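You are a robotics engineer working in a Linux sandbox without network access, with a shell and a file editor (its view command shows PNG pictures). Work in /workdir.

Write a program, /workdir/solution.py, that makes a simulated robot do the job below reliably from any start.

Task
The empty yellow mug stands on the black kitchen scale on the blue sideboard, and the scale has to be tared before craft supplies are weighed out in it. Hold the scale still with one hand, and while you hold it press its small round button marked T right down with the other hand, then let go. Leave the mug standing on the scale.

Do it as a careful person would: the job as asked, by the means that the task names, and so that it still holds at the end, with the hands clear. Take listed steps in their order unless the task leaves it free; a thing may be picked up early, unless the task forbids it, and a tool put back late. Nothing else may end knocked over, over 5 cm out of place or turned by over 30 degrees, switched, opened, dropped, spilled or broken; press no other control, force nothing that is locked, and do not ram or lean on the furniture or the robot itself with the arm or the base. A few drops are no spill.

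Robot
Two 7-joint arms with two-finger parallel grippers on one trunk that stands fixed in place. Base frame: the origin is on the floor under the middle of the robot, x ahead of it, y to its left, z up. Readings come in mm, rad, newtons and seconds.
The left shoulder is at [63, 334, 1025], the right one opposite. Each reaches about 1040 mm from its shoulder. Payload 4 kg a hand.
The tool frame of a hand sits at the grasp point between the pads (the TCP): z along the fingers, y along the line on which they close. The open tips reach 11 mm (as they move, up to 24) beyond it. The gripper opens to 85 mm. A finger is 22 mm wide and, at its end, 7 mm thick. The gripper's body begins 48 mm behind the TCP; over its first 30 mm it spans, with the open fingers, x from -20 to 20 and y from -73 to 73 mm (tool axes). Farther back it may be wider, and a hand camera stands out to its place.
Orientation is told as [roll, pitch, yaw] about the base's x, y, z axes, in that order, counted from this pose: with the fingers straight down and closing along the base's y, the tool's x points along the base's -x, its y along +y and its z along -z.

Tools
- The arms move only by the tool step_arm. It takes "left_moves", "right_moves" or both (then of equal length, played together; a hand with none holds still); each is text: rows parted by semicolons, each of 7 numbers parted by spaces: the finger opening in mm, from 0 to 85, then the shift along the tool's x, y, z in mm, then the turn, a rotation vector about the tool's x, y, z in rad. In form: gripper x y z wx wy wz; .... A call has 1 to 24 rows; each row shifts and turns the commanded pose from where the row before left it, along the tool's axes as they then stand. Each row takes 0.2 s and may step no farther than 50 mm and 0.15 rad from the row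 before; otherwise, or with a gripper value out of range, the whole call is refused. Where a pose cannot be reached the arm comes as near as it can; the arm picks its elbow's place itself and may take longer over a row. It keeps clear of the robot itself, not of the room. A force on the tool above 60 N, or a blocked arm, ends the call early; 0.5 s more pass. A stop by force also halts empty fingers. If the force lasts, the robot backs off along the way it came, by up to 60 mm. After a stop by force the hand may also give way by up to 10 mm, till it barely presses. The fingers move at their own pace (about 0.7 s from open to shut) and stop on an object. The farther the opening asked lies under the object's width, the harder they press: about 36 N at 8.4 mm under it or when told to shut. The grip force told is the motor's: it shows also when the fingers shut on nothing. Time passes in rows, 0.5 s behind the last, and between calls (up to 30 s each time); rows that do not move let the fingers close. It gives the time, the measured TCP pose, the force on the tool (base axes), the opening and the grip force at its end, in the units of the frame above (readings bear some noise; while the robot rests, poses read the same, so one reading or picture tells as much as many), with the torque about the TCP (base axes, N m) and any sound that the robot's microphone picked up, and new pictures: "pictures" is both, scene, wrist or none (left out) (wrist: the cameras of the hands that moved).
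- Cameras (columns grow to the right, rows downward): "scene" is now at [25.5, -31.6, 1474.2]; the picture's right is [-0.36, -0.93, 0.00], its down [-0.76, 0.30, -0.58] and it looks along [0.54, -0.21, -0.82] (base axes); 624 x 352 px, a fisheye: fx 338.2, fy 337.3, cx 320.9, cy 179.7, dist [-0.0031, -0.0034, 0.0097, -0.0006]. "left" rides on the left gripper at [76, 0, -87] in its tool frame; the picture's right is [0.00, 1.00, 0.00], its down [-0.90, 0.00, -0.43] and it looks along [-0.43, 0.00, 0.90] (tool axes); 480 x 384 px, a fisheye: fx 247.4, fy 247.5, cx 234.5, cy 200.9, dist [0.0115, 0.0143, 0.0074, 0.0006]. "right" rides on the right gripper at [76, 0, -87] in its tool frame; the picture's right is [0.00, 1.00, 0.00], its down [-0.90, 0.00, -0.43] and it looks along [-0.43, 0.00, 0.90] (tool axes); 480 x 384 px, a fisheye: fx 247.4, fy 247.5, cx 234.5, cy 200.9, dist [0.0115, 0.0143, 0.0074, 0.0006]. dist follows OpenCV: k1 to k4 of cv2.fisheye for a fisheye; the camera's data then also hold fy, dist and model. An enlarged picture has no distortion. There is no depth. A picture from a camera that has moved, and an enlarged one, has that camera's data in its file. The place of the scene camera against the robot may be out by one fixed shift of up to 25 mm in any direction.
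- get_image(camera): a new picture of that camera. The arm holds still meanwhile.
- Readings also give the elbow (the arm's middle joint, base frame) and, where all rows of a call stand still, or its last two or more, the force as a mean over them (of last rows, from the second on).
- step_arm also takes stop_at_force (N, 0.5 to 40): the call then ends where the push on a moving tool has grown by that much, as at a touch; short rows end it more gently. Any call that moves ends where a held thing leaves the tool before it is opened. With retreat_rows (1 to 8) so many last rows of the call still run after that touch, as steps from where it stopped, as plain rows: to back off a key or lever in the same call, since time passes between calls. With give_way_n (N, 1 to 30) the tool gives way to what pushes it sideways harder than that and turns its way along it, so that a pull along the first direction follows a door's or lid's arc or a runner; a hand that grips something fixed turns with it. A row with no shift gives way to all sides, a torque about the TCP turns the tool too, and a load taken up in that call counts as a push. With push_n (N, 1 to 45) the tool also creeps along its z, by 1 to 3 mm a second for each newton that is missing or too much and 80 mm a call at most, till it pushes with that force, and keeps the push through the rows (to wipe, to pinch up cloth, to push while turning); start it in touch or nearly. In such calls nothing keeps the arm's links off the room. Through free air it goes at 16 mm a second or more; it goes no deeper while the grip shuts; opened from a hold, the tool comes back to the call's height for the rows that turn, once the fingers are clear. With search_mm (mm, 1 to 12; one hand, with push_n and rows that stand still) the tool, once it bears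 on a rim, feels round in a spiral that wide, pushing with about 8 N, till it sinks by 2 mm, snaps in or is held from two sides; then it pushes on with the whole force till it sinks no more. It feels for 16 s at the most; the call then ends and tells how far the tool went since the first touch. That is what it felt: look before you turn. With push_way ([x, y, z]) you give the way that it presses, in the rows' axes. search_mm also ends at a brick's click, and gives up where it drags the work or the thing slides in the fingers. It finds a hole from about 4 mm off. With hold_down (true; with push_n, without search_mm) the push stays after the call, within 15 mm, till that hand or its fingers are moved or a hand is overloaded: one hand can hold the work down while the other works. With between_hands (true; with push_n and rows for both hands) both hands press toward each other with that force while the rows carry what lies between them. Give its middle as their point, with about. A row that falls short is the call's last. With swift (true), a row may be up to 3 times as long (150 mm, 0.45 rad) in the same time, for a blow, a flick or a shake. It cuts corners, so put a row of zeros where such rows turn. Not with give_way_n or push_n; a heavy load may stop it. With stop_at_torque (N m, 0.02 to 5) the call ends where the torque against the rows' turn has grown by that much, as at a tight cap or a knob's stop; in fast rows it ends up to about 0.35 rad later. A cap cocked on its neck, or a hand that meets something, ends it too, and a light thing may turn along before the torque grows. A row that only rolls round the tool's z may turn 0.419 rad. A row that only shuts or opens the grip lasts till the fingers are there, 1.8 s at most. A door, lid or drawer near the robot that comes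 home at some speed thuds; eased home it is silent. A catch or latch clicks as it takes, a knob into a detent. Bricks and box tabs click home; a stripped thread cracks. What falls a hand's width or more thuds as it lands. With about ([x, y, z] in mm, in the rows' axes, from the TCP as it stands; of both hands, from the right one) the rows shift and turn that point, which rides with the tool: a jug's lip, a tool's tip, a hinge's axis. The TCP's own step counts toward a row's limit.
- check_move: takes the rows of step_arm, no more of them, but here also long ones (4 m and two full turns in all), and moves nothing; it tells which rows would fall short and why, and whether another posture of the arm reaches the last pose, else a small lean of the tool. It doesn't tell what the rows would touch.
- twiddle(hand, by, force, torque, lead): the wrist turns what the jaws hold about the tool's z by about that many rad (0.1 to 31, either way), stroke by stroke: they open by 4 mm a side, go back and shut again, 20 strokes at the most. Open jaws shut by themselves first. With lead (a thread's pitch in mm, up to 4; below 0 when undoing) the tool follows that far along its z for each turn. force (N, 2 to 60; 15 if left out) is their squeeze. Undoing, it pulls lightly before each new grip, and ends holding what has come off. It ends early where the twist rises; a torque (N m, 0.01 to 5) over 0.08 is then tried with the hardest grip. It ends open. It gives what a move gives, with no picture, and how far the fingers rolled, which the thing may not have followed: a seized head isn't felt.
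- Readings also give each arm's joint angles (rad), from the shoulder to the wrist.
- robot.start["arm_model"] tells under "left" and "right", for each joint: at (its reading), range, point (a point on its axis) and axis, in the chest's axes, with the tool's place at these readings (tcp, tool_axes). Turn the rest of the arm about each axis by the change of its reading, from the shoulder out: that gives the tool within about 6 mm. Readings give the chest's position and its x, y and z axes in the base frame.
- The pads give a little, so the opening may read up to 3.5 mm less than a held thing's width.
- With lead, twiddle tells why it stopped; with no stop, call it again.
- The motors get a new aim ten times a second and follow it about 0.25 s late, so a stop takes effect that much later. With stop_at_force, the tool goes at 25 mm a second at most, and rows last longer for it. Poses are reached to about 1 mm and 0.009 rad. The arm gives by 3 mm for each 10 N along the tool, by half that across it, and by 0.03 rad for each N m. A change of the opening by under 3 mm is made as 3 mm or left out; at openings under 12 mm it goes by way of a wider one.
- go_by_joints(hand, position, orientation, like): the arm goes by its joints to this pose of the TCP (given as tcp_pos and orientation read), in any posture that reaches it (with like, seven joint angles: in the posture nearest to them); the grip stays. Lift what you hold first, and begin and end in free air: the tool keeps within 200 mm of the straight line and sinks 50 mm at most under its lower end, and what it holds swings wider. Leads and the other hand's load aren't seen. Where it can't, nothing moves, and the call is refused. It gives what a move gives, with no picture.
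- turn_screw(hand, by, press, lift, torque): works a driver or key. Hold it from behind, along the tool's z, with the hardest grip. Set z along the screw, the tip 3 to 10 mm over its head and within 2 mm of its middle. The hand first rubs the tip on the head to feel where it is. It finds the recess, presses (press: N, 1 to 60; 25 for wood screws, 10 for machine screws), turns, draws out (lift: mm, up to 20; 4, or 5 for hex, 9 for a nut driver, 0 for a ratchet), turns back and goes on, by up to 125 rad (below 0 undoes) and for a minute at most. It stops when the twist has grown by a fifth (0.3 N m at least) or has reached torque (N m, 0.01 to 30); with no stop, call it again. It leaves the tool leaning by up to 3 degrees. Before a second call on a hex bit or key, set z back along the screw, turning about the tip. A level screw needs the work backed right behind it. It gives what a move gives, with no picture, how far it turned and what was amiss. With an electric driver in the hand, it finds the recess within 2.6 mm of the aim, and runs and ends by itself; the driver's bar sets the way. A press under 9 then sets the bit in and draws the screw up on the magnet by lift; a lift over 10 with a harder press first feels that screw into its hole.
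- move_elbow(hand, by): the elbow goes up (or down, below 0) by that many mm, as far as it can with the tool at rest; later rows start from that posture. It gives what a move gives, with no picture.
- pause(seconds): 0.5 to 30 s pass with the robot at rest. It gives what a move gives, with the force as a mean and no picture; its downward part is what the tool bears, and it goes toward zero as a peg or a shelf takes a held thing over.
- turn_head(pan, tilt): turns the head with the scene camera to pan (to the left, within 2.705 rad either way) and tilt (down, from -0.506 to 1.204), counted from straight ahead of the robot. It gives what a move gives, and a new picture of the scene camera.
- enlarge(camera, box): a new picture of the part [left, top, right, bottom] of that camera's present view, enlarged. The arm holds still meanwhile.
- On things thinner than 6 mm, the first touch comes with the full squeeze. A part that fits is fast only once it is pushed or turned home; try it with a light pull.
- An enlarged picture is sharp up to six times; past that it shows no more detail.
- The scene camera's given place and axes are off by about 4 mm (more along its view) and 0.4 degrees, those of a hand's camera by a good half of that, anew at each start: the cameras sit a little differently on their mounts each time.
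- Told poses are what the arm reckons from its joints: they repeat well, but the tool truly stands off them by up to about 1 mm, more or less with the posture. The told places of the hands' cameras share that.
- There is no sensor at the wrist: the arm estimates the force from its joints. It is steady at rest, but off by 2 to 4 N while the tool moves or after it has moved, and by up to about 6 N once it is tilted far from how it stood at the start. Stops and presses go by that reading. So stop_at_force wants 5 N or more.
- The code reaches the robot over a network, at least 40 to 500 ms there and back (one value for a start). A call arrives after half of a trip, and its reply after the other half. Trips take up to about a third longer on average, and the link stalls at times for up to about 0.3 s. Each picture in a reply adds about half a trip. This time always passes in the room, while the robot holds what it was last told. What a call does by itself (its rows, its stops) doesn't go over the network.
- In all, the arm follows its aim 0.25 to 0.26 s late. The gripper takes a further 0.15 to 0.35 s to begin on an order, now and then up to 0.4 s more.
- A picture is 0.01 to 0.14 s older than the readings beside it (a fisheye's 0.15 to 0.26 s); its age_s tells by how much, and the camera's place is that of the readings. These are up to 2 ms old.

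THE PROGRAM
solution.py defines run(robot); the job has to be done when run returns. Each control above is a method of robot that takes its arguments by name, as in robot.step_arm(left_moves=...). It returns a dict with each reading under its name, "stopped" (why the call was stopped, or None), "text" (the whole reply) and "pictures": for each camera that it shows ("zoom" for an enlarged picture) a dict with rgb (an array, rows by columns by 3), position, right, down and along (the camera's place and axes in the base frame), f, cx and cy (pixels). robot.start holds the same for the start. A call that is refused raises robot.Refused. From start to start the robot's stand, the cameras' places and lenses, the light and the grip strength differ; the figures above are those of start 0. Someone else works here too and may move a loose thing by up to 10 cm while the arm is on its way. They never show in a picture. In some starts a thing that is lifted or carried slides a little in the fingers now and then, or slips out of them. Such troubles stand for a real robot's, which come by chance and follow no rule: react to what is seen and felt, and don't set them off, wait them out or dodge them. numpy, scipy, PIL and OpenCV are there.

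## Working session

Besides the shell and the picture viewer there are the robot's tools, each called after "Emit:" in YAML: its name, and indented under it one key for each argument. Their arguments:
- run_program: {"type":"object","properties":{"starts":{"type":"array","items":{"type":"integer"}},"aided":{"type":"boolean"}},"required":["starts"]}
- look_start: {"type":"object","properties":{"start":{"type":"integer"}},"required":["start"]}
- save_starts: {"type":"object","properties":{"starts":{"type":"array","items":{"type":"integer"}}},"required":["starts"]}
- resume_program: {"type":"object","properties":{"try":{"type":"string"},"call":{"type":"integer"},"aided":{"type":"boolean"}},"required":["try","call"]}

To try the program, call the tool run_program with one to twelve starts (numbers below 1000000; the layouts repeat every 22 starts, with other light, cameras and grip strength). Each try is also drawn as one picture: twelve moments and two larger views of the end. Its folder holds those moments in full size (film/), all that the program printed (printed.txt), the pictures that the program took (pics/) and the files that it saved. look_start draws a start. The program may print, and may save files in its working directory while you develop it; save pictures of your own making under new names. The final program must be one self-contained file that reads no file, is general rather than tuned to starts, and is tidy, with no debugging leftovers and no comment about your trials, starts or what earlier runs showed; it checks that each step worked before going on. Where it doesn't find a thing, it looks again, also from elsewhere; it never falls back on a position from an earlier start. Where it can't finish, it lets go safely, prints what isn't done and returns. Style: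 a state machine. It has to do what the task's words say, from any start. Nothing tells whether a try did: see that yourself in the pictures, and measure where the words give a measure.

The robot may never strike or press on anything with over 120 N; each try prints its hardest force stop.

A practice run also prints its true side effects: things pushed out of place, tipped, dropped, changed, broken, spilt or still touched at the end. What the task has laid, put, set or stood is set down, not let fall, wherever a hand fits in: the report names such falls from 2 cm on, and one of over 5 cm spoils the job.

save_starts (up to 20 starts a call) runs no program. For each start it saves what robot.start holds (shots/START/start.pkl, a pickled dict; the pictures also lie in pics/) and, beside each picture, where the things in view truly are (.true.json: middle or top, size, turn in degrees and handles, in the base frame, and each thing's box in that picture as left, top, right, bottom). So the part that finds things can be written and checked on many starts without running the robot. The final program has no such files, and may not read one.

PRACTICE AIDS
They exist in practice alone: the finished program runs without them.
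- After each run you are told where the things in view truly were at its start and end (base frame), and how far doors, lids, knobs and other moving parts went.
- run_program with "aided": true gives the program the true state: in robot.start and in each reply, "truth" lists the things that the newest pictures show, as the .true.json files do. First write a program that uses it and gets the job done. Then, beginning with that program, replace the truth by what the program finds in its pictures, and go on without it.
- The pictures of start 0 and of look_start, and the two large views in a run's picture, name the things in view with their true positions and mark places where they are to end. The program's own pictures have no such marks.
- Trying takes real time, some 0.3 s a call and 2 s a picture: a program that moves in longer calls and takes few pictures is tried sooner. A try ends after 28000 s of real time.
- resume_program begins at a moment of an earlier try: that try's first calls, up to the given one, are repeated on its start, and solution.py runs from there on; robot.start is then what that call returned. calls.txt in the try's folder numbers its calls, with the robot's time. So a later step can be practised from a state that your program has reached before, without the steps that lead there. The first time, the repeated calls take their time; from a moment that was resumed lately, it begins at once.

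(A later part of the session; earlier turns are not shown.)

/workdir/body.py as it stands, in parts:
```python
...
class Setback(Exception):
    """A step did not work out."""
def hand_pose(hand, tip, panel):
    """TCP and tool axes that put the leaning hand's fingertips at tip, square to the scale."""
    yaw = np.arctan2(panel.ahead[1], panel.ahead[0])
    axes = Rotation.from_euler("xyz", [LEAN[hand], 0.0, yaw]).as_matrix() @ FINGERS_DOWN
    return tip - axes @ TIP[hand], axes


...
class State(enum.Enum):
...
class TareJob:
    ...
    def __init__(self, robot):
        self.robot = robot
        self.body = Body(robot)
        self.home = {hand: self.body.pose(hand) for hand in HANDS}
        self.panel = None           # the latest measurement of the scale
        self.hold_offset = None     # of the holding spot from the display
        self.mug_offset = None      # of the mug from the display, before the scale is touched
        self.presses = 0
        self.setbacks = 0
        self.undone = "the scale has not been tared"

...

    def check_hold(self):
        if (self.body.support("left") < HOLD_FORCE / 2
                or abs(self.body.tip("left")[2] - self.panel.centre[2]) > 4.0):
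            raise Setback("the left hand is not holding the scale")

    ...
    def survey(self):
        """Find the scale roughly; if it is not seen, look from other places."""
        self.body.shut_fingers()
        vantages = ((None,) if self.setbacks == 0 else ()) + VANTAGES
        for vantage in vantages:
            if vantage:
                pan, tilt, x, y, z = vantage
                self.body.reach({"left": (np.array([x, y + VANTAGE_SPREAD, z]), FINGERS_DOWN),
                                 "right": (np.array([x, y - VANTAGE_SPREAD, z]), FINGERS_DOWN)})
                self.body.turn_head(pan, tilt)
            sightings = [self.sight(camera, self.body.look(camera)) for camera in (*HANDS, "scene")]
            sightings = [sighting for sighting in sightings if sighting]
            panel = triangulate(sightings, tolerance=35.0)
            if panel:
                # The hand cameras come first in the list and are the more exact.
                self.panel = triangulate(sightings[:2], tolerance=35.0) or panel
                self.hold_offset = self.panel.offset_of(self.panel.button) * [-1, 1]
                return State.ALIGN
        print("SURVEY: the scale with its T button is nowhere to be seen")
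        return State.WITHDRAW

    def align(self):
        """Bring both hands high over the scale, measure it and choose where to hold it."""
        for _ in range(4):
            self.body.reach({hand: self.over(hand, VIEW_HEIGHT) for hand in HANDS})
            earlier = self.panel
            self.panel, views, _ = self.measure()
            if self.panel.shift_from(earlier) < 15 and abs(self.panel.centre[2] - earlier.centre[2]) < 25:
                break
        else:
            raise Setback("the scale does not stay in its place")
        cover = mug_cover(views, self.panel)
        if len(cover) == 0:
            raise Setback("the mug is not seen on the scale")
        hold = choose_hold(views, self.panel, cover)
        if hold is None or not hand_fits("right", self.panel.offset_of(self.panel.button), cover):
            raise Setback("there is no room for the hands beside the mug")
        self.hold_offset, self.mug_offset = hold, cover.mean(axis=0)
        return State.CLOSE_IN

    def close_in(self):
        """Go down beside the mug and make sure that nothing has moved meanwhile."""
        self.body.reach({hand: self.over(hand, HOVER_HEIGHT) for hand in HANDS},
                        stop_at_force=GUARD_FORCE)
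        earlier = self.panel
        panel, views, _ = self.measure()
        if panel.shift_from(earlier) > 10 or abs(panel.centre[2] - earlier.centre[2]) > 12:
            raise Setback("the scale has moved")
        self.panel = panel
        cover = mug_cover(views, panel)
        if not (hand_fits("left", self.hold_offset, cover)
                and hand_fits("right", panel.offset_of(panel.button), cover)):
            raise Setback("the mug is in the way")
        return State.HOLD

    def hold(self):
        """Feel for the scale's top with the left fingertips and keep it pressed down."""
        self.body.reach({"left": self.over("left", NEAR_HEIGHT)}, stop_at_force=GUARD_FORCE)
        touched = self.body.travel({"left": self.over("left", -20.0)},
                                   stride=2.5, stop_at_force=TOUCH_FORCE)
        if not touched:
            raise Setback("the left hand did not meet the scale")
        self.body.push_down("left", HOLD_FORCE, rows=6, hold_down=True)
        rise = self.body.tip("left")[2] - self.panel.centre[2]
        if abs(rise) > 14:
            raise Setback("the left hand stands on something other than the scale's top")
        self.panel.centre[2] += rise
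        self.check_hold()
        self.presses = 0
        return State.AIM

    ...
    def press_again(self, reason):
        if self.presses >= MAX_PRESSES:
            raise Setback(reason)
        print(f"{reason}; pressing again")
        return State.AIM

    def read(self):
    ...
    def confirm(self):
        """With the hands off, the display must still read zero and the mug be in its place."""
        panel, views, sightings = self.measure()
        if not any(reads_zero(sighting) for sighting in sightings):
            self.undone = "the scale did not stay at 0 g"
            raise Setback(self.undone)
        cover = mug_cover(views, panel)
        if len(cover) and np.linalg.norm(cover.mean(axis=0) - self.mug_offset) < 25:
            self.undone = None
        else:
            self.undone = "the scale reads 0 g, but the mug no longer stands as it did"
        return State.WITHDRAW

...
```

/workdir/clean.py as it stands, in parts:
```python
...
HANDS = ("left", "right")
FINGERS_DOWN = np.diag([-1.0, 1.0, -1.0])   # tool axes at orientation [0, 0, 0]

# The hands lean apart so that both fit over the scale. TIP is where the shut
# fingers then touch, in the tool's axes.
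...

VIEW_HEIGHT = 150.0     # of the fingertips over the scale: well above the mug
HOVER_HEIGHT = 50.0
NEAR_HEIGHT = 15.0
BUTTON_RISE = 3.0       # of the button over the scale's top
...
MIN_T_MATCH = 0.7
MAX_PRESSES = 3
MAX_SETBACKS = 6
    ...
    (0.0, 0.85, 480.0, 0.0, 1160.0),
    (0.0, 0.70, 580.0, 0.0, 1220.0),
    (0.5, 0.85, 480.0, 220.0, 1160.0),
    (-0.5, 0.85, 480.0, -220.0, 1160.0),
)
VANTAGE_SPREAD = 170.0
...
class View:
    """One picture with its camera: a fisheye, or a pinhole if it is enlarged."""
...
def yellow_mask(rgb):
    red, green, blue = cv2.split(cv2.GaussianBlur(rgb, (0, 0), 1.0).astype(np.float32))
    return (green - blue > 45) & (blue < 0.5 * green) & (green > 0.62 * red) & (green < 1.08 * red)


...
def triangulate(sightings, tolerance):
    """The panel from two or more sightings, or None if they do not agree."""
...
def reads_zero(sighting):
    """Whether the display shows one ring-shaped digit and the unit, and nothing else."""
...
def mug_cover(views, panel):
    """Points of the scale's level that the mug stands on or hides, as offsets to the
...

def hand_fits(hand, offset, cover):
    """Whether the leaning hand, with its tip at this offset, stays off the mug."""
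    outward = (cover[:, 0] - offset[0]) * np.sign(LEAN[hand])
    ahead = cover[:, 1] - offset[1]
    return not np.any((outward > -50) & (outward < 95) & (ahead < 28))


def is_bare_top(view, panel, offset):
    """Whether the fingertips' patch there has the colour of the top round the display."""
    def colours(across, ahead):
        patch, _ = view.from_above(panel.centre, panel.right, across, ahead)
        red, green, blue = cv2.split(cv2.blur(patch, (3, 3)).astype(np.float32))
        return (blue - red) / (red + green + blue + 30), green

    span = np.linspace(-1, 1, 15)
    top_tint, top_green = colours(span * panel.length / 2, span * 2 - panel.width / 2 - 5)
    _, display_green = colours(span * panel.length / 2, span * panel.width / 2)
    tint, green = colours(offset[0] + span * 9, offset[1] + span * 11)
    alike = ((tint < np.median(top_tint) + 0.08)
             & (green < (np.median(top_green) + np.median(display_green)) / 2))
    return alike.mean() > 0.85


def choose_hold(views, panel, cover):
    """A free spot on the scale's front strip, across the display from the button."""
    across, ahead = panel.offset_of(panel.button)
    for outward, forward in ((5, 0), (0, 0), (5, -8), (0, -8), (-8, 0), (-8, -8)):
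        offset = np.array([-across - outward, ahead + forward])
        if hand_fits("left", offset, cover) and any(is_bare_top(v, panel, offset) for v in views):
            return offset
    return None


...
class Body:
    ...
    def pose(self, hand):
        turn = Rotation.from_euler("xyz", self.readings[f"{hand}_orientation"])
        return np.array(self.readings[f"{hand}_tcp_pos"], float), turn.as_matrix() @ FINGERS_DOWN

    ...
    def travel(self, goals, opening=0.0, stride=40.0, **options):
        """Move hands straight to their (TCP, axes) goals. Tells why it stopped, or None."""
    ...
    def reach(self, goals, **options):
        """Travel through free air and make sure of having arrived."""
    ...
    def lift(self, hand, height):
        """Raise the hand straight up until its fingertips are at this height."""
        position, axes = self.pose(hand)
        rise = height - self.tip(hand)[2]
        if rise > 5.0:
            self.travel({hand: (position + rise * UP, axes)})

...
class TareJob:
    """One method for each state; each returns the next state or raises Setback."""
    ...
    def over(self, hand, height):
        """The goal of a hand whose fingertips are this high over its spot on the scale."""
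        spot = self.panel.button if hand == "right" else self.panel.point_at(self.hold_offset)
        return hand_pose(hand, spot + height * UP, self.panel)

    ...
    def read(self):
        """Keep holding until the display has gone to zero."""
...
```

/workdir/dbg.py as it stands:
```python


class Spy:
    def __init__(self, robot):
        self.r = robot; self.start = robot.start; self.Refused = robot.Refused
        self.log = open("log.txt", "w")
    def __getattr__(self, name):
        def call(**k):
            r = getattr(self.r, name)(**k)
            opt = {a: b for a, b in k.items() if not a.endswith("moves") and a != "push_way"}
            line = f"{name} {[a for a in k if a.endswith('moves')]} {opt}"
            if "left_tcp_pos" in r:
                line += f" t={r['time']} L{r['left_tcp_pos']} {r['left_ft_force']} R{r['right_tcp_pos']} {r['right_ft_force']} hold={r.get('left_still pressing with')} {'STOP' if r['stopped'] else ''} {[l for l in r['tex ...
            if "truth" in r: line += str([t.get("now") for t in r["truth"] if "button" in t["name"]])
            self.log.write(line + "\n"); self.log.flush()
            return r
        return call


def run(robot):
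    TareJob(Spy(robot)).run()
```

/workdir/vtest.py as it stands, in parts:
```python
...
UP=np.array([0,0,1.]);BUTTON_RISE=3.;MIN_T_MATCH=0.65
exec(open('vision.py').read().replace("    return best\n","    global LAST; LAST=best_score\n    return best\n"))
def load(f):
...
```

```bash
cd /workdir; cat > audit.py <<'E'
import glob,sys,re,json,os
import numpy as np, cv2
from PIL import Image, ImageDraw
import clean as C
def load(f):
    d=json.load(open(f.replace('.png','.json'))); d['rgb']=np.array(Image.open(f).convert('RGB')); return C.View(d)
Y=[-30,70,20,-30,70,20,-30,70,20,-30,70,20,-30,70,20,70,20,20,20,20,20,20]
dirs=sorted(sum([glob.glob(f'runs/{r}_start*') for r in sys.argv[1:]],[]),key=lambda d:int(d.split('start')[1]))
W=300
M=Image.new('RGB',(W*6,200*((len(dirs)+2)//3)))
for k,d in enumerate(dirs):
    s=int(d.split('start')[1]); y0=Y[s%22]
    z=sorted(glob.glob(d+'/pics/*zoom.png'))
    for j,f in enumerate((z[-3],z[-1])):
        im=Image.open(f).convert('RGB'); w=im.size[0]
        im=im.crop((0,int(w*.3),w,int(w*.3+w*2/3))).resize((W,200)); ImageDraw.Draw(im).text((3,3),f'{s} '+['held, after press','after letting go'][j],fill='red')
        M.paste(im,((k%3*2+j)*W,k//3*200))
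    if os.path.exists(d+'/log.txt'):
        L=open(d+'/log.txt').read().splitlines()
        for l in L:
            if "'right_moves'] {'push_n'" in l:
                a=[np.array(eval(x)) for x in re.findall(r'\[[-\d., ]+\]',l)]
                print(s,'press xy err',(a[2][:2]+[0,23*.2474-5*.969]-[582,y0-55]).round(1),'tcp z',a[2][2],'F',a[3][2],'| hold',(a[0][:2]+[0,-23*.2955+6*.955]-[582,y0]).round(1),a[0][2],'F',a[1][2])
M.save('m.png')
E
python3 audit.py 007
```

```text
14 press xy err [-2.2 -0.8] tcp z 862.1 F 10.2 | hold [-1.1 58.9] 863.1 F 12.3
15 press xy err [0.6 1.1] tcp z 862.8 F 9.7 | hold [-1.3 60.2] 861.7 F 12.4
16 press xy err [0.6 0.4] tcp z 862.8 F 9.7 | hold [-1.6 56.6] 861.8 F 12.4
17 press xy err [-0.3 -1.4] tcp z 862.0 F 10.3 | hold [ 1.6 63.2] 861.8 F 11.4
18 press xy err [-0.6 -1.5] tcp z 861.8 F 10.3 | hold [-0.7 57.8] 862.2 F 11.4
19 press xy err [-1.8 -0.2] tcp z 862.0 F 10.1 | hold [ 1.2 60.5] 862.2 F 11.5
20 press xy err [ 2.1 -0.6] tcp z 863.1 F 10.0 | hold [ 1.6 61.1] 862.2 F 12.0
21 press xy err [0.7 0.7] tcp z 861.9 F 9.3 | hold [-1. 58.] 862.3 F 11.3
22 press xy err [ 0.8 -0.4] tcp z 862.1 F 10.5 | hold [-0.8 56. ] 861.7 F 11.2
23 press xy err [-4.6  0.6] tcp z 862.0 F 10.1 | hold [-0.5 60.5] 861.3 F 12.8
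24 press xy err [-0.2  0.9] tcp z 861.9 F 9.8 | hold [-1.7 56.9] 862.5 F 11.0
25 press xy err [-3.4  1. ] tcp z 861.2 F 11.0 | hold [-2.1 60.4] 862.1 F 12.5
```

View /workdir/m.png

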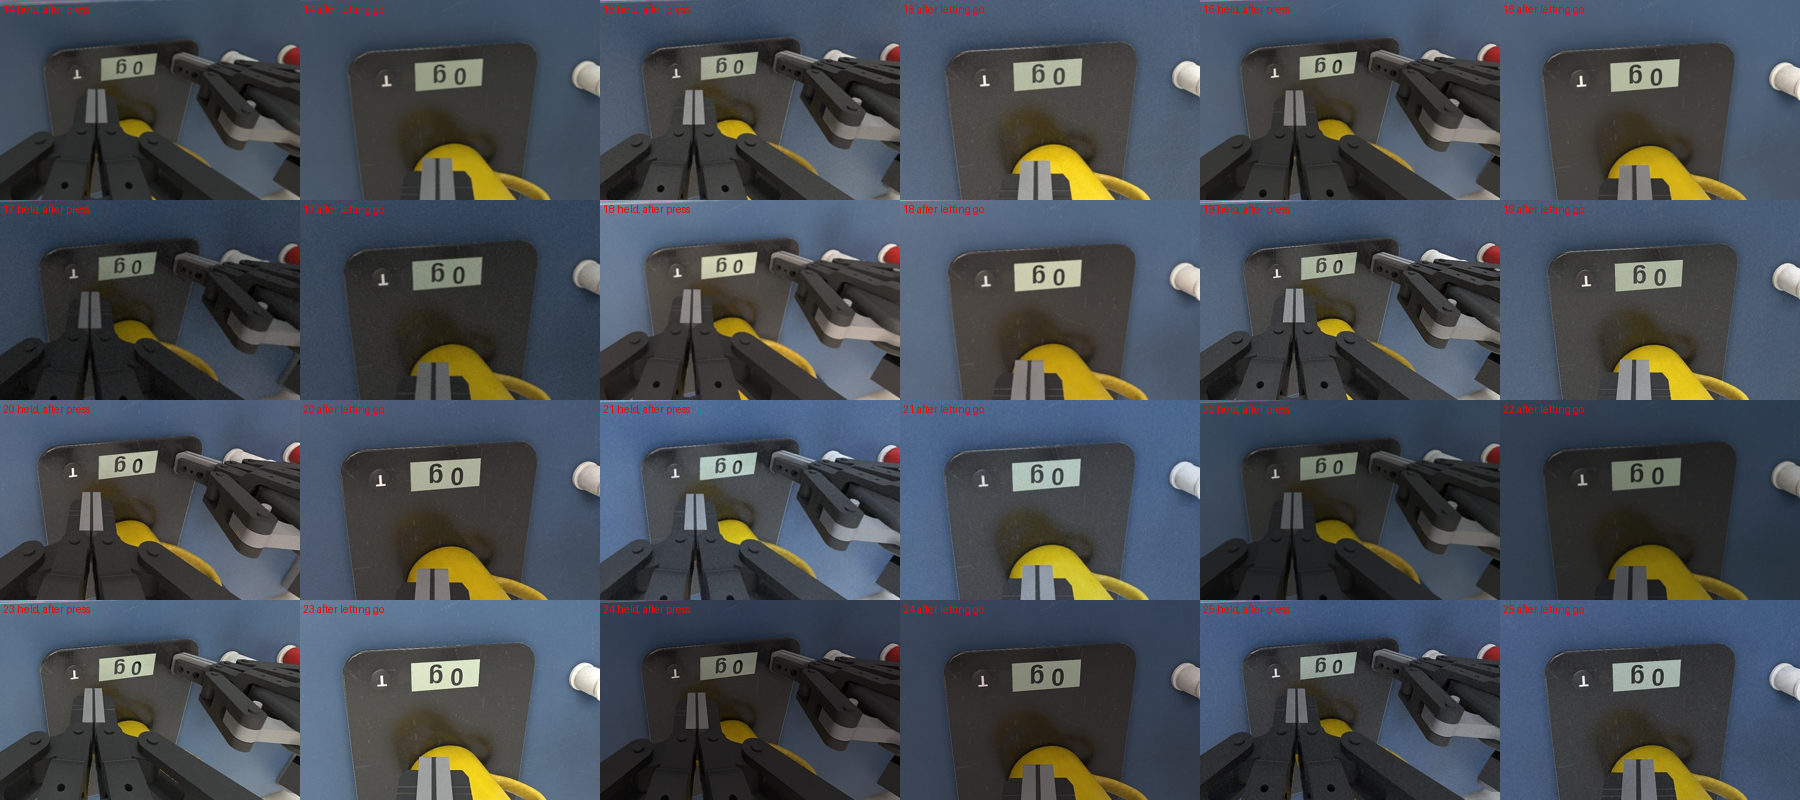

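```bash
cd /workdir; cat > meddle.py <<'E'


CASES = {367.2: ("left", "align"), 344.4: ("front", "close_in"), 341.4: ("right", "hold"), 358.5: ("front_off", "close_in"),
         339.6: ("blind", None), 345.9: ("miss", None), 431.1: ("mug_fwd", "close_in"), 463.6: ("mug_right", "align"),
         343.5: ("left", "hold"), 433.2: ("never", None)}

def meddle(job, kind):
    b = job.body
    c = np.array([t for t in job.robot.start["truth"] if t["name"] == "kitchen scale"][0]["centre"])
    saved = {h: b.pose(h) for h in HANDS}
    for h in HANDS: b.lift(h, 1020)
    b.travel({"left": (np.array([480, c[1] + 260, 1120.]), FINGERS_DOWN), "right": (np.array([480, c[1] - 260, 1120.]), FINGERS_DOWN)})
    hand, lean, a, e, z = {"left": ("left", -0.25, (-35, 103), (-35, 15), 828), "front": ("right", 0, (-135, 0), (-30, 0), 828),
                        "front_off": ("right", 0, (-135, -45), (-50, -45), 828), "right": ("right", 0.3, (-60, -110), (-60, -50), 828),
                        "mug_fwd": ("right", 0, (95, 0), (45, 0), 850), "mug_right": ("right", 0.6, (18, -70), (18, -10), 850)}[kind]
    R = Rotation.from_euler("xyz", [lean, 0, 0]).as_matrix() @ FINGERS_DOWN
    def go(p, zz, **k): b.travel({hand: (np.array([c[0] + p[0], c[1] + p[1], zz]) - R[:, 2] * 23, R)}, **k)
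    go(a, 1090); go(a, z); go(e, z, stride=6); go(np.add(e, np.sign(np.subtract(a, e)) * 12), z); go(np.add(e, np.sign(np.subtract(a, e)) * 12), 1050)
    b.travel({h: (np.array([*saved[h][0][:2], max(saved[h][0][2], 1040)]), saved[h][1]) for h in HANDS})
    b.travel(saved)
    r = job.robot.get_image(camera="right")
    print("meddled", kind, [(t["name"], t["centre"], t.get("yaw")) for t in r["truth"] if t["name"] in ("kitchen scale", "mug")])

def run(robot):
    global find_panel
    kind, when = CASES[robot.start["left_tcp_pos"][0]]
    job = TareJob(Spy(robot))
    if when:
        orig = getattr(job, when)
        def once():
            setattr(job, when, orig); meddle(job, kind); return orig()
        setattr(job, when, once)
    if kind in ("blind", "never"):
        real = find_panel
        find_panel = lambda v: real(v) if kind == "blind" and job.body.readings["head pan, tilt"][1] < 0.75 and abs(job.body.readings["head pan, tilt"][0]) < 0.05 else None
    if kind == "miss":
        orig = job.press
        def once():
            job.press = orig; job.panel.button[0] += 26
            job.body.reach({"right": job.over("right", 8.0)})
            s = orig(); job.panel.button[0] -= 26; return s
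        job.press = once
    job.run()
E
cat clean.py dbg.py meddle.py > solution.py; python3 -c "import solution"
```

```text
(no output)
```

Emit:
run_program:
  starts: [0,1,2,3,4,5,6,7,8,9]
  aided: true

```text
start 0: the program ran to its end; ended at 87 s after 53 calls; force stops 0; side effects: scale was pushed out of place; picture: runs/008_start0/film.png
truly, at the start (base frame, mm): kitchen scale middle [668.0, -30.0, 829.0], turned -90.0 degrees; kitchen scale tare button middle [582.0, -85.0, 839.0], slid to -0.0 (shut 0.0, open 2.0); thread spool middle [598.0, 120.0, 841.0], turned 90.0 degrees; thread spool middle [598.0, 220.0, 841.0], turned 90.0 degrees; thread spool middle [633.0, 170.0, 841.0], turned 90.0 degrees; mug middle [686.0, -12.0, 885.0], turned 90.0 degrees
truly, at the end (base frame, mm): kitchen scale middle [685.0, -93.0, 829.0], turned -77.0 degrees; kitchen scale tare button middle [614.0, -167.0, 839.0], slid to -0.0 (shut 0.0, open 2.0); thread spool middle [598.0, 120.0, 841.0], turned 90.0 degrees; thread spool middle [598.0, 220.0, 841.0], turned 90.0 degrees; thread spool middle [633.0, 170.0, 841.0], turned 90.0 degrees
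truly, parts that move: kitchen scale tare button slides from 0 (shut) to 2 (open) mm: -0 at the start, -0 to 2 on the way, -0 at the end; dial turns from 0 (shut) to 355 (open) degrees: 0 at the start, 0 to 0 on the way, 0 at the end; top craft sideboard drawer slides from 0 (shut) to 368 (open) mm: 0 at the start, 0 to 0 on the way, 0 at the end; right craft sideboard door turns from 0 (shut) to 108 (open) degrees: 0 at the start, 0 to 0 on the way, 0 at the end
meddled left [('kitchen scale', [685.0, -93.0, 829.0], -77.0)]
Done: the scale reads 0 g with the mug on it, and the hands are clear.

start 1: the program ran to its end; ended at 77 s after 70 calls; force stops 0; side effects: scale was pushed out of place; picture: runs/008_start1/film.png
truly, at the start (base frame, mm): kitchen scale middle [668.0, 70.0, 829.0], turned -90.0 degrees; kitchen scale tare button middle [582.0, 15.0, 839.0], slid to -0.0 (shut 0.0, open 2.0); thread spool middle [598.0, 220.0, 841.0], turned 90.0 degrees
truly, at the end (base frame, mm): kitchen scale middle [755.0, 71.0, 829.0], turned -90.0 degrees; kitchen scale tare button middle [669.0, 15.0, 839.0], slid to -0.0 (shut 0.0, open 2.0); thread spool middle [598.0, 220.0, 841.0], turned 90.0 degrees
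truly, parts that move: kitchen scale tare button slides from 0 (shut) to 2 (open) mm: -0 at the start, -0 to 2 on the way, -0 at the end; dial turns from 0 (shut) to 355 (open) degrees: 0 at the start, 0 to 0 on the way, 0 at the end; top craft sideboard drawer slides from 0 (shut) to 368 (open) mm: 0 at the start, 0 to 0 on the way, 0 at the end
meddled front [('kitchen scale', [755.0, 71.0, 829.0], -90.0), ('mug', [771.0, 88.0, 885.0], 91.0)]
CLOSE_IN: the hand cameras do not agree on the display and the T button
Done: the scale reads 0 g with the mug on it, and the hands are clear.

start 2: the program ran to its end; ended at 79 s after 75 calls; force stops 0; side effects: none; picture: runs/008_start2/film.png
truly, at the start (base frame, mm): kitchen scale middle [668.0, 20.0, 829.0], turned -90.0 degrees; kitchen scale tare button middle [582.0, -35.0, 839.0], slid to -0.0 (shut 0.0, open 2.0); thread spool middle [598.0, 170.0, 841.0], turned 90.0 degrees; thread spool middle [598.0, 270.0, 841.0], turned 90.0 degrees; thread spool middle [633.0, 220.0, 841.0], turned 90.0 degrees
truly, at the end (base frame, mm): kitchen scale middle [677.0, 51.0, 829.0], turned -101.0 degrees; kitchen scale tare button middle [582.0, 13.0, 839.0], slid to -0.0 (shut 0.0, open 2.0); thread spool middle [598.0, 170.0, 841.0], turned 90.0 degrees; thread spool middle [598.0, 270.0, 841.0], turned 90.0 degrees; thread spool middle [633.0, 220.0, 841.0], turned 90.0 degrees
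truly, parts that move: kitchen scale tare button slides from 0 (shut) to 2 (open) mm: -0 at the start, -0 to 2 on the way, -0 at the end; dial turns from 0 (shut) to 355 (open) degrees: 0 at the start, 0 to 0 on the way, 0 at the end; top craft sideboard drawer slides from 0 (shut) to 368 (open) mm: 0 at the start, 0 to 0 on the way, 0 at the end; right craft sideboard door turns from 0 (shut) to 108 (open) degrees: 0 at the start, 0 to 0 on the way, 0 at the end
meddled right [('kitchen scale', [677.0, 51.0, 829.0], -101.0), ('mug', [697.0, 64.0, 885.0], 79.0)]
AIM: the display and the T button are out of sight
Done: the scale reads 0 g with the mug on it, and the hands are clear.

start 3: the program ran to its end; ended at 68 s after 70 calls; force stops 0; side effects: scale was pushed out of place; picture: runs/008_start3/film.png
truly, at the start (base frame, mm): kitchen scale middle [668.0, -30.0, 829.0], turned -90.0 degrees; thread spool middle [598.0, 120.0, 841.0], turned 90.0 degrees; thread spool middle [598.0, 220.0, 841.0], turned 90.0 degrees
truly, at the end (base frame, mm): kitchen scale middle [728.0, -15.0, 829.0], turned -79.0 degrees; kitchen scale tare button middle [655.0, -86.0, 839.0], slid to -0.0 (shut 0.0, open 2.0); thread spool middle [598.0, 120.0, 841.0], turned 90.0 degrees; thread spool middle [598.0, 220.0, 841.0], turned 90.0 degrees
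truly, parts that move: kitchen scale tare button slides from 0 (shut) to 2 (open) mm: -0 at the start, -0 to 2 on the way, -0 at the end; dial turns from 0 (shut) to 355 (open) degrees: 0 at the start, 0 to 0 on the way, 0 at the end; right craft sideboard door turns from 0 (shut) to 108 (open) degrees: 0 at the start, 0 to 0 on the way, 0 at the end; top craft sideboard drawer slides from 0 (shut) to 368 (open) mm: 0 at the start, 0 to 0 on the way, 0 at the end
meddled front_off [('kitchen scale', [728.0, -15.0, 829.0], -79.0), ('mug', [739.0, 3.0, 885.0], 101.0)]
CLOSE_IN: the hand cameras do not agree on the display and the T button
Done: the scale reads 0 g with the mug on it, and the hands are clear.

start 4: the program ran to its end; ended at 56 s after 84 calls; force stops 0; side effects: none; picture: runs/008_start4/film.png
truly, at the start (base frame, mm): kitchen scale middle [668.0, 70.0, 829.0], turned -90.0 degrees; kitchen scale tare button middle [582.0, 15.0, 839.0], slid to -0.0 (shut 0.0, open 2.0); thread spool middle [598.0, 220.0, 841.0], turned 90.0 degrees
truly, at the end (base frame, mm): kitchen scale middle [668.0, 70.0, 829.0], turned -90.0 degrees; kitchen scale tare button middle [582.0, 15.0, 839.0], slid to -0.0 (shut 0.0, open 2.0); thread spool middle [598.0, 220.0, 841.0], turned 90.0 degrees
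truly, parts that move: kitchen scale tare button slides from 0 (shut) to 2 (open) mm: -0 at the start, -0 to -0 on the way, -0 at the end
SURVEY: a hand did not reach its place
SURVEY: a hand did not reach its place
SURVEY: a hand did not reach its place
SURVEY: a hand did not reach its place
SURVEY: a hand did not reach its place
SURVEY: a hand did not reach its place
SURVEY: a hand did not reach its place
Not done: the scale has not been tared.

start 5: the program ran to its end; ended at 42 s after 44 calls; force stops 0; side effects: none; picture: runs/008_start5/film.png
truly, at the start (base frame, mm): kitchen scale middle [668.0, 20.0, 829.0], turned -90.0 degrees; kitchen scale tare button middle [582.0, -35.0, 839.0], slid to -0.0 (shut 0.0, open 2.0); thread spool middle [598.0, 170.0, 841.0], turned 90.0 degrees; thread spool middle [598.0, 270.0, 841.0], turned 90.0 degrees; thread spool middle [633.0, 220.0, 841.0], turned 90.0 degrees
truly, at the end (base frame, mm): kitchen scale middle [668.0, 20.0, 829.0], turned -90.0 degrees; kitchen scale tare button middle [582.0, -35.0, 839.0], slid to -0.0 (shut 0.0, open 2.0); thread spool middle [598.0, 170.0, 841.0], turned 90.0 degrees; thread spool middle [598.0, 270.0, 841.0], turned 90.0 degrees; thread spool middle [633.0, 220.0, 841.0], turned 90.0 degrees
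truly, parts that move: kitchen scale tare button slides from 0 (shut) to 2 (open) mm: -0 at the start, -0 to 2 on the way, -0 at the end; dial turns from 0 (shut) to 355 (open) degrees: 0 at the start, 0 to 0 on the way, 0 at the end; top craft sideboard drawer slides from 0 (shut) to 368 (open) mm: 0 at the start, 0 to 0 on the way, 0 at the end
the button did not click down to its stop; pressing again
Done: the scale reads 0 g with the mug on it, and the hands are clear.

start 6: the program ran to its end; ended at 55 s after 48 calls; force stops 2, the hardest at 62 N; side effects: none; picture: runs/008_start6/film.png
truly, at the start (base frame, mm): kitchen scale middle [668.0, -30.0, 829.0], turned -90.0 degrees; kitchen scale tare button middle [582.0, -85.0, 839.0], slid to -0.0 (shut 0.0, open 2.0); thread spool middle [598.0, 120.0, 841.0], turned 90.0 degrees; thread spool middle [598.0, 220.0, 841.0], turned 90.0 degrees; thread spool middle [633.0, 170.0, 841.0], turned 90.0 degrees; tape measure middle [638.0, 330.0, 853.0], turned -90.0 degrees; mug middle [686.0, -12.0, 885.0], turned 90.0 degrees
truly, at the end (base frame, mm): kitchen scale middle [668.0, -30.0, 829.0], turned -90.0 degrees; kitchen scale tare button middle [582.0, -85.0, 839.0], slid to -0.0 (shut 0.0, open 2.0); thread spool middle [598.0, 120.0, 841.0], turned 90.0 degrees; thread spool middle [598.0, 220.0, 841.0], turned 90.0 degrees; thread spool middle [633.0, 170.0, 841.0], turned 90.0 degrees; tape measure middle [638.0, 330.0, 853.0], turned -90.0 degrees; mug middle [698.0, 4.0, 885.0], turned 93.0 degrees
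truly, parts that move: kitchen scale tare button slides from 0 (shut) to 2 (open) mm: -0 at the start, -0 to 2 on the way, -0 at the end; dial turns from 0 (shut) to 355 (open) degrees: 0 at the start, 0 to 0 on the way, 0 at the end; top craft sideboard drawer slides from 0 (shut) to 368 (open) mm: 0 at the start, 0 to 0 on the way, 0 at the end
meddled mug_fwd [('kitchen scale', [668.0, -30.0, 829.0], -90.0), ('mug', [698.0, 4.0, 885.0], 93.0)]
Not done: the scale reads 0 g, but the mug no longer stands as it did.

start 7: the program ran to its end; ended at 49 s after 46 calls; force stops 0; side effects: none; picture: runs/008_start7/film.png
truly, at the start (base frame, mm): kitchen scale middle [668.0, 70.0, 829.0], turned -90.0 degrees; kitchen scale tare button middle [582.0, 15.0, 839.0], slid to -0.0 (shut 0.0, open 2.0); thread spool middle [598.0, 320.0, 841.0], turned 90.0 degrees; thread spool middle [598.0, 220.0, 841.0], turned 90.0 degrees; thread spool middle [633.0, 270.0, 841.0], turned 90.0 degrees; tape measure middle [638.0, 430.0, 853.0], turned -90.0 degrees; mug middle [686.0, 88.0, 885.0], turned 90.0 degrees
truly, at the end (base frame, mm): kitchen scale middle [668.0, 70.0, 829.0], turned -90.0 degrees; kitchen scale tare button middle [582.0, 15.0, 839.0], slid to -0.0 (shut 0.0, open 2.0); thread spool middle [598.0, 320.0, 841.0], turned 90.0 degrees; thread spool middle [598.0, 220.0, 841.0], turned 90.0 degrees; thread spool middle [633.0, 270.0, 841.0], turned 90.0 degrees; tape measure middle [638.0, 430.0, 853.0], turned -90.0 degrees; mug middle [686.0, 123.0, 885.0], turned 88.0 degrees
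truly, parts that move: kitchen scale tare button slides from 0 (shut) to 2 (open) mm: -0 at the start, -0 to 2 on the way, -0 at the end; dial turns from 0 (shut) to 355 (open) degrees: 0 at the start, 0 to 0 on the way, 0 at the end; top craft sideboard drawer slides from 0 (shut) to 368 (open) mm: 0 at the start, 0 to 0 on the way, 0 at the end
meddled mug_right [('kitchen scale', [668.0, 70.0, 829.0], -90.0), ('mug', [686.0, 123.0, 885.0], 88.0)]
Done: the scale reads 0 g with the mug on it, and the hands are clear.

start 8: the program ran to its end; ended at 84 s after 71 calls; force stops 0; side effects: scale was pushed out of place; picture: runs/008_start8/film.png
truly, at the start (base frame, mm): kitchen scale middle [668.0, 20.0, 829.0], turned -90.0 degrees; kitchen scale tare button middle [582.0, -35.0, 839.0], slid to -0.0 (shut 0.0, open 2.0); mug middle [686.0, 38.0, 885.0], turned 90.0 degrees; thread spool middle [598.0, 170.0, 841.0], turned 90.0 degrees
truly, at the end (base frame, mm): kitchen scale middle [685.0, -46.0, 829.0], turned -76.0 degrees; kitchen scale tare button middle [616.0, -121.0, 839.0], slid to -0.0 (shut 0.0, open 2.0); mug middle [696.0, -22.0, 885.0], turned 105.0 degrees; thread spool middle [598.0, 170.0, 841.0], turned 90.0 degrees
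truly, parts that move: kitchen scale tare button slides from 0 (shut) to 2 (open) mm: -0 at the start, -0 to 2 on the way, -0 at the end; dial turns from 0 (shut) to 355 (open) degrees: 0 at the start, 0 to 0 on the way, 0 at the end; top craft sideboard drawer slides from 0 (shut) to 368 (open) mm: 0 at the start, 0 to 0 on the way, 0 at the end; right craft sideboard door turns from 0 (shut) to 108 (open) degrees: 0 at the start, 0 to 0 on the way, 0 at the end
meddled left [('kitchen scale', [685.0, -46.0, 829.0], -76.0), ('mug', [696.0, -22.0, 885.0], 105.0)]
HOLD: the left hand did not meet the scale
Done: the scale reads 0 g with the mug on it, and the hands are clear.

start 9: the program ran to its end; ended at 62 s after 84 calls; force stops 0; side effects: none; picture: runs/008_start9/film.png
truly, at the start (base frame, mm): kitchen scale middle [668.0, -30.0, 829.0], turned -90.0 degrees; kitchen scale tare button middle [582.0, -85.0, 839.0], slid to -0.0 (shut 0.0, open 2.0); thread spool middle [598.0, 120.0, 841.0], turned 90.0 degrees; thread spool middle [598.0, 220.0, 841.0], turned 90.0 degrees; thread spool middle [633.0, 170.0, 841.0], turned 90.0 degrees; tape measure middle [638.0, 330.0, 853.0], turned -90.0 degrees; mug middle [686.0, -12.0, 885.0], turned 90.0 degrees
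truly, at the end (base frame, mm): kitchen scale middle [668.0, -30.0, 829.0], turned -90.0 degrees; kitchen scale tare button middle [582.0, -85.0, 839.0], slid to -0.0 (shut 0.0, open 2.0); thread spool middle [598.0, 120.0, 841.0], turned 90.0 degrees; thread spool middle [598.0, 220.0, 841.0], turned 90.0 degrees; thread spool middle [633.0, 170.0, 841.0], turned 90.0 degrees; tape measure middle [638.0, 330.0, 853.0], turned -90.0 degrees; mug middle [686.0, -12.0, 885.0], turned 90.0 degrees
truly, parts that move: kitchen scale tare button slides from 0 (shut) to 2 (open) mm: -0 at the start, -0 to -0 on the way, -0 at the end
SURVEY: a hand did not reach its place
SURVEY: a hand did not reach its place
SURVEY: a hand did not reach its place
SURVEY: a hand did not reach its place
SURVEY: a hand did not reach its place
SURVEY: a hand did not reach its place
SURVEY: a hand did not reach its place
Not done: the scale has not been tared.
```

```bash
cd /workdir; grep step_arm runs/008_start4/log.txt | head -4 | cut -c1-200; echo; grep step_arm runs/008_start6/log.txt | sed -n 3,14p | cut -c1-200; cat > foot.py <<'E'
import glob,json,re
import numpy as np
from PIL import Image
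import clean as C
def load(f):
    d=json.load(open(f.replace('.png','.json'))); d['rgb']=np.array(Image.open(f).convert('RGB')); return C.View(d)
for d in sorted(glob.glob('runs/007_start*')):
    fs=sorted(glob.glob(d+'/pics/*.png')); k=[re.sub(r'.*_','',f)[:-4] for f in fs]
    out=[]
    for i in range(len(fs)-3):
        if k[i:i+4]==['left','right','zoom','zoom'] and i>3:
            V=[load(f) for f in fs[i:i+4]]; S=[C.find_panel(v) for v in V[2:]]
            p=C.triangulate(S,8); c=C.mug_cover(V[:2],p)
            f=c[c[:,1]<c[:,1].min()+6].mean(0)
            out.append((f.round().tolist(),len(c),[int(C.is_bare_top(v,p,np.array([-60,0]))) for v in V[:2]],[int(C.is_bare_top(v,p,np.array([-105,0]))) for v in V[:2]],[int(C.reads_zero(s)) for s in S]))
    print(d[-2:],*out)
E
python3 foot.py
```

```text
step_arm ['left_moves', 'right_moves'] {} t=1.6 L[339.8, 162.4, 1192.6] [0.0, -0.1, -0.1] R[356.5, -119.8, 1156.8] [0.1, 0.2, -0.1] hold=None  [][-0.0]
step_arm ['left_moves', 'right_moves'] {} t=4.4 L[479.4, 168.7, 1161.2] [0.5, -0.1, 2.4] R[480.3, -170.0, 1159.7] [-0.2, 0.5, 1.2] hold=None  [][-0.0]
step_arm ['left_moves', 'right_moves'] {} t=8.8 L[557.7, 170.9, 1204.2] [0.2, -0.4, 1.7] R[562.3, -171.8, 1210.3] [0.9, -0.4, 1.5] hold=None  [][-0.0]
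step_arm ['left_moves', 'right_moves'] {} t=9.7 L[559.6, 171.2, 1205.5] [0.1, 0.0, 1.1] R[563.3, -171.7, 1210.1] [1.1, -0.4, 2.1] hold=None  [][-0.0]

step_arm ['left_moves'] {} t=7.0 L[583.4, 24.3, 1043.2] [-1.5, 1.2, 0.4] R[583.4, -87.2, 1018.6] [1.5, -0.8, 0.6] hold=None  [][-0.0]
step_arm ['right_moves'] {} t=8.5 L[583.4, 24.3, 1043.3] [-1.3, 1.1, 0.3] R[584.1, -86.6, 1043.1] [1.1, -0.6, -0.1] hold=None  [][-0.0]
step_arm ['left_moves', 'right_moves'] {} t=10.6 L[478.8, 230.7, 1119.4] [-1.2, 1.9, 1.0] R[479.5, -290.4, 1119.8] [0.0, -1.1, 0.5] hold=None  [][-0.0]
step_arm ['right_moves'] {} t=12.9 L[479.5, 230.5, 1118.8] [-0.3, 2.0, -1.1] R[643.9, -138.9, 1114.7] [0.8, -2.6, 1.2] hold=None  [][-0.0]
step_arm ['right_moves'] {} t=14.0 L[479.4, 230.5, 1118.8] [0.3, 2.2, -0.4] R[683.9, -102.9, 1033.2] [1.8, -1.0, -0.2] hold=None  [][-0.0]
step_arm ['right_moves'] {} t=19.6 L[479.3, 230.4, 1119.0] [-0.6, 1.5, 0.1] R[706.8, -55.9, 958.0] [-0.1, 0.9, 2.9] hold=None STOP [][-0.0]
step_arm ['right_moves'] {} t=21.9 L[479.3, 230.4, 1119.0] [0.8, 1.9, 0.8] R[713.4, -52.2, 958.5] [1.5, -2.8, 3.0] hold=None STOP [][-0.0]
step_arm ['right_moves'] {} t=23.1 L[479.5, 230.4, 1118.7] [0.8, 1.8, 0.9] R[712.6, -51.3, 959.7] [2.3, -1.6, 0.7] hold=None  [][-0.0]
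step_arm ['left_moves', 'right_moves'] {} t=26.1 L[582.8, 26.1, 1041.0] [-1.2, 0.7, 0.3] R[583.7, -87.5, 1039.4] [1.7, -0.4, 0.1] hold=None  [][-0.0]
step_arm ['left_moves', 'right_moves'] {} t=27.6 L[583.5, 24.1, 1014.4] [-1.7, -0.2, 0.2] R[583.9, -86.9, 1019.3] [1.9, -0.2, 2.2] hold=None  [][-0.0]
step_arm ['left_moves', 'right_moves'] {'stop_at_force': 10.0} t=32.4 L[584.4, 30.1, 911.9] [0.0, 2.1, 0.2] R[584.6, -86.1, 914.0] [0.5, -0.1, 1.1] hold=None  [][-0.0]
step_arm ['left_moves'] {'stop_at_force': 10.0} t=34.8 L[584.6, 29.8, 877.1] [-2.4, 1.1, 0.5] R[584.6, -86.2, 914.4] [0.6, -0.1, 1.1] hold=None  [][-0.0]
14 ([1.0, 71.0], 1442, [1, 1], [0, 0], [0, 0]) ([-2.0, 73.0], 280, [1, 1], [0, 0], [0, 0]) ([1.0, 70.0], 1302, [1, 1], [0, 0], [1, 1])
15 ([0.0, 69.0], 1356, [1, 1], [0, 0], [0, 0]) ([4.0, 70.0], 264, [1, 1], [0, 0], [0, 0]) ([2.0, 70.0], 1432, [1, 1], [0, 0], [1, 1])
16 ([1.0, 73.0], 1111, [1, 1], [0, 0], [0, 0]) ([-0.0, 75.0], 426, [1, 1], [0, 0], [0, 0]) ([1.0, 73.0], 1236, [1, 1], [0, 0], [1, 1])
17 ([0.0, 75.0], 1284, [1, 1], [0, 0], [0, 0]) ([2.0, 75.0], 214, [1, 1], [0, 0], [0, 0]) ([1.0, 74.0], 1299, [1, 1], [0, 0], [1, 1])
18 ([1.0, 72.0], 1350, [1, 1], [0, 0], [0, 0]) ([1.0, 75.0], 276, [1, 1], [0, 0], [0, 0]) ([2.0, 72.0], 1352, [1, 1], [0, 0], [1, 1])
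19 ([-0.0, 73.0], 1351, [1, 1], [0, 0], [0, 0]) ([-1.0, 73.0], 302, [1, 1], [0, 0], [0, 0]) ([-0.0, 72.0], 1309, [1, 1], [0, 0], [1, 1])
20 ([1.0, 73.0], 1311, [1, 1], [0, 0], [0, 0]) ([2.0, 74.0], 467, [1, 1], [0, 0], [0, 0]) ([2.0, 73.0], 1452, [1, 1], [0, 0], [1, 1])
21 ([0.0, 72.0], 1109, [1, 1], [0, 0], [0, 0]) ([-0.0, 73.0], 451, [1, 1], [0, 0], [0, 0]) ([1.0, 71.0], 1221, [1, 1], [0, 0], [1, 1])
22 ([2.0, 71.0], 739, [1, 1], [0, 0], [0, 0]) ([8.0, 71.0], 460, [1, 1], [0, 0], [0, 0]) ([2.0, 70.0], 1079, [1, 1], [0, 0], [1, 1])
23 ([0.0, 68.0], 1444, [1, 1], [0, 0], [0, 0]) ([-5.0, 70.0], 463, [1, 1], [0, 0], [0, 0]) ([1.0, 67.0], 1418, [1, 1], [0, 0], [1, 1])
24 ([-1.0, 71.0], 727, [1, 1], [0, 0], [0, 0]) ([-2.0, 73.0], 443, [1, 1], [0, 0], [0, 0]) ([0.0, 71.0], 1053, [1, 1], [0, 0], [1, 1])
25 ([0.0, 72.0], 922, [1, 1], [0, 0], [0, 0]) ([-0.0, 75.0], 237, [1, 1], [0, 0], [0, 0]) ([0.0, 73.0], 977, [1, 1], [0, 0], [1, 1])
```

```bash
cd /workdir; python3 - <<'E'
def sub(f,*pairs):
    s=open(f).read()
    for a,b in pairs:
        assert s.count(a)==1,(f,a,s.count(a))
        s=s.replace(a,b)
    open(f,'w').write(s)
s=open('head.py').read()
old=s[s.index('# The hands lean apart'):s.index('VIEW_HEIGHT =')]
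sub('head.py',(old,'''# The holding hand stands upright, on both fingertips; the pressing hand leans away from
# it. TIP is where the shut fingers then touch, in the tool's axes, and SPAN the room
# that the hand needs from its left to its right.
LEAN = {"left": 0.0, "right": 0.45}
TIP = {"left": np.array([0.0, 0.0, 23.0]), "right": np.array([0.0, -5.0, 23.0])}
SPAN = {"left": (-72.0, 72.0), "right": (-35.0, 105.0)}
ROOM_AHEAD = 32.0

'''),
('HOVER_HEIGHT = 50.0\n','VIEW_STANDOFF = 35.0    # of the fingertips towards the robot, at that height\nHOVER_HEIGHT = 50.0\n'),
('MAX_PRESSES = 3','MAX_PRESSES = 4'),
('(0.0, 0.70, 580.0, 0.0, 1220.0)','(0.0, 0.70, 560.0, 0.0, 1130.0)'),
('(0.5, 0.85, 480.0, 220.0, 1160.0)','(0.5, 0.85, 480.0, 160.0, 1130.0)'),
('(-0.5, 0.85, 480.0, -220.0, 1160.0)','(-0.5, 0.85, 480.0, -160.0, 1130.0)'))
sub('vision.py',('''    return (green - blue > 45) & (blue < 0.5 * green) & (green > 0.62 * red) & (green < 1.08 * red)
''','''    hue_fits = (blue < 0.5 * green) & (green > 0.62 * red) & (green < 1.08 * red)
    strength = np.where(hue_fits, green - blue, 0.0)
    return strength > np.clip(0.4 * strength.max(), 22, 50)   # its reflection is far dimmer
'''))
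s=open('spot.py').read()
old=s[s.index('def hand_fits'):s.index('def is_bare_top')]
sub('spot.py',(old,'''def mug_foot(cover):
    """The front of the mug's foot, as an offset from the display."""
    return cover[cover[:, 1] < cover[:, 1].min() + 6].mean(axis=0)


def hand_fits(hand, offset, cover):
    """Whether the hand, with its fingertips at this offset, stays off the mug."""
    across, ahead = (cover - offset).T
    return not np.any((across > SPAN[hand][0]) & (across < SPAN[hand][1]) & (ahead < ROOM_AHEAD))


'''),('((5, 0), (0, 0), (5, -8), (0, -8), (-8, 0), (-8, -8))','((8, 0), (0, 0), (8, -8), (0, -8))'))
sub('body.py',
('''put the leaning hand's fingertips at tip''','''put the hand's fingertips at tip'''),
('self.mug_offset = None      # of the mug from the display, before the scale is touched','self.mug_offset = None      # of the mug\'s foot from it, before the scale is touched'),
('''    def check_hold(self):''','''    def viewpoints(self):
        goals = {hand: self.over(hand, VIEW_HEIGHT) for hand in HANDS}
        return {hand: (position - VIEW_STANDOFF * self.panel.ahead, axes)
                for hand, (position, axes) in goals.items()}

    def check_hold(self):'''),
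('''            self.body.reach({hand: self.over(hand, VIEW_HEIGHT) for hand in HANDS})
            earlier''','''            self.body.reach(self.viewpoints())
            earlier'''),
('''        self.body.reach({hand: self.over(hand, VIEW_HEIGHT) for hand in HANDS})
        return State.CONFIRM''','''        self.body.reach(self.viewpoints())
        return State.CONFIRM'''),
('''                self.body.reach({"left": (np.array([x, y + VANTAGE_SPREAD, z]), FINGERS_DOWN),
                                 "right": (np.array([x, y - VANTAGE_SPREAD, z]), FINGERS_DOWN)})
''','''                if self.body.travel({"left": (np.array([x, y + VANTAGE_SPREAD, z]), FINGERS_DOWN),
                                     "right": (np.array([x, y - VANTAGE_SPREAD, z]), FINGERS_DOWN)}):
                    raise Setback("a hand was stopped on its way to a place to look from")
'''),
('self.hold_offset, self.mug_offset = hold, cover.mean(axis=0)','self.hold_offset, self.mug_offset = hold, mug_foot(cover)'),
('''            raise Setback("the mug is in the way")
''','''            raise Setback("the mug is in the way")
        if len(cover):
            self.mug_offset = mug_foot(cover)
'''),
('''        self.presses = 0
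        return State.AIM''','''        return State.AIM'''),
('''        if self.presses >= MAX_PRESSES:
            raise Setback(reason)
        print(f"{reason}; pressing again")
        return State.AIM
''','''        print(f"Press {self.presses}: {reason}")
        return State.AIM if self.presses < MAX_PRESSES else State.WITHDRAW
'''),
('np.linalg.norm(cover.mean(axis=0) - self.mug_offset) < 25','np.linalg.norm(mug_foot(cover) - self.mug_offset) < 30'),
)
s=open('meddle.py').read()
s=s.replace('''"mug_fwd": ("right", 0, (95, 0), (45, 0), 850), "mug_right": ("right", 0.6, (18, -70), (18, -10), 850)''','''"mug_fwd": ("right", 0.6, (18, -70), (18, -10), 850), "mug_right": ("right", 0.6, (45, -70), (5, -5), 850)''')
s=s.replace('"front": ("right", 0, (-135, 0), (-30, 0), 828)','"front": ("right", 0, (-135, 0), (-17, 0), 828)')
open('meddle.py','w').write(s)
E
cat head.py vision.py spot.py body.py > clean.py; cat clean.py dbg.py meddle.py > solution.py; python3 -c "import solution"; python3 foot.py | cut -c1-170
```

```text
14 ([-0.0, 71.0], 1398, [1, 1], [0, 0], [0, 0]) ([-1.0, 73.0], 288, [1, 1], [0, 0], [0, 0]) ([1.0, 70.0], 1258, [1, 1], [0, 0], [1, 1])
15 ([1.0, 69.0], 1308, [1, 1], [0, 0], [0, 0]) ([4.0, 70.0], 269, [1, 1], [0, 0], [0, 0]) ([2.0, 70.0], 1383, [1, 1], [0, 0], [1, 1])
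16 ([2.0, 73.0], 1140, [1, 1], [0, 0], [0, 0]) ([-0.0, 73.0], 462, [1, 1], [0, 0], [0, 0]) ([1.0, 72.0], 1285, [1, 1], [0, 0], [1, 1])
17 ([1.0, 74.0], 1345, [1, 1], [0, 0], [0, 0]) ([2.0, 73.0], 313, [1, 1], [0, 0], [0, 0]) ([0.0, 74.0], 1439, [1, 1], [0, 0], [1, 1])
18 ([1.0, 72.0], 1405, [1, 1], [0, 0], [0, 0]) ([1.0, 73.0], 369, [1, 1], [0, 0], [0, 0]) ([2.0, 72.0], 1370, [1, 1], [0, 0], [1, 1])
19 ([-1.0, 73.0], 1304, [1, 1], [0, 0], [0, 0]) ([-1.0, 73.0], 312, [1, 1], [0, 0], [0, 0]) ([-0.0, 72.0], 1263, [1, 1], [0, 0], [1, 1])
20 ([2.0, 73.0], 1385, [1, 1], [0, 0], [0, 0]) ([2.0, 73.0], 633, [1, 1], [0, 0], [0, 0]) ([2.0, 72.0], 1525, [1, 1], [0, 0], [1, 1])
21 ([0.0, 72.0], 1081, [1, 1], [0, 0], [0, 0]) ([-0.0, 73.0], 461, [1, 1], [0, 0], [0, 0]) ([1.0, 72.0], 1197, [1, 1], [0, 0], [1, 1])
22 ([2.0, 69.0], 913, [1, 1], [0, 0], [0, 0]) ([6.0, 71.0], 643, [1, 1], [0, 0], [0, 0]) ([2.0, 69.0], 1168, [1, 1], [0, 0], [1, 1])
23 ([1.0, 68.0], 1418, [1, 1], [0, 0], [0, 0]) ([-4.0, 69.0], 469, [1, 1], [0, 0], [0, 0]) ([-0.0, 68.0], 1382, [1, 1], [0, 0], [1, 1])
24 ([1.0, 70.0], 868, [1, 1], [0, 0], [0, 0]) ([-0.0, 72.0], 502, [1, 1], [0, 0], [0, 0]) ([1.0, 71.0], 1099, [1, 1], [0, 0], [1, 1])
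25 ([-0.0, 72.0], 1024, [1, 1], [0, 0], [0, 0]) ([-1.0, 73.0], 302, [1, 1], [0, 0], [0, 0]) ([0.0, 71.0], 1130, [1, 1], [0, 0], [1, 1])
```

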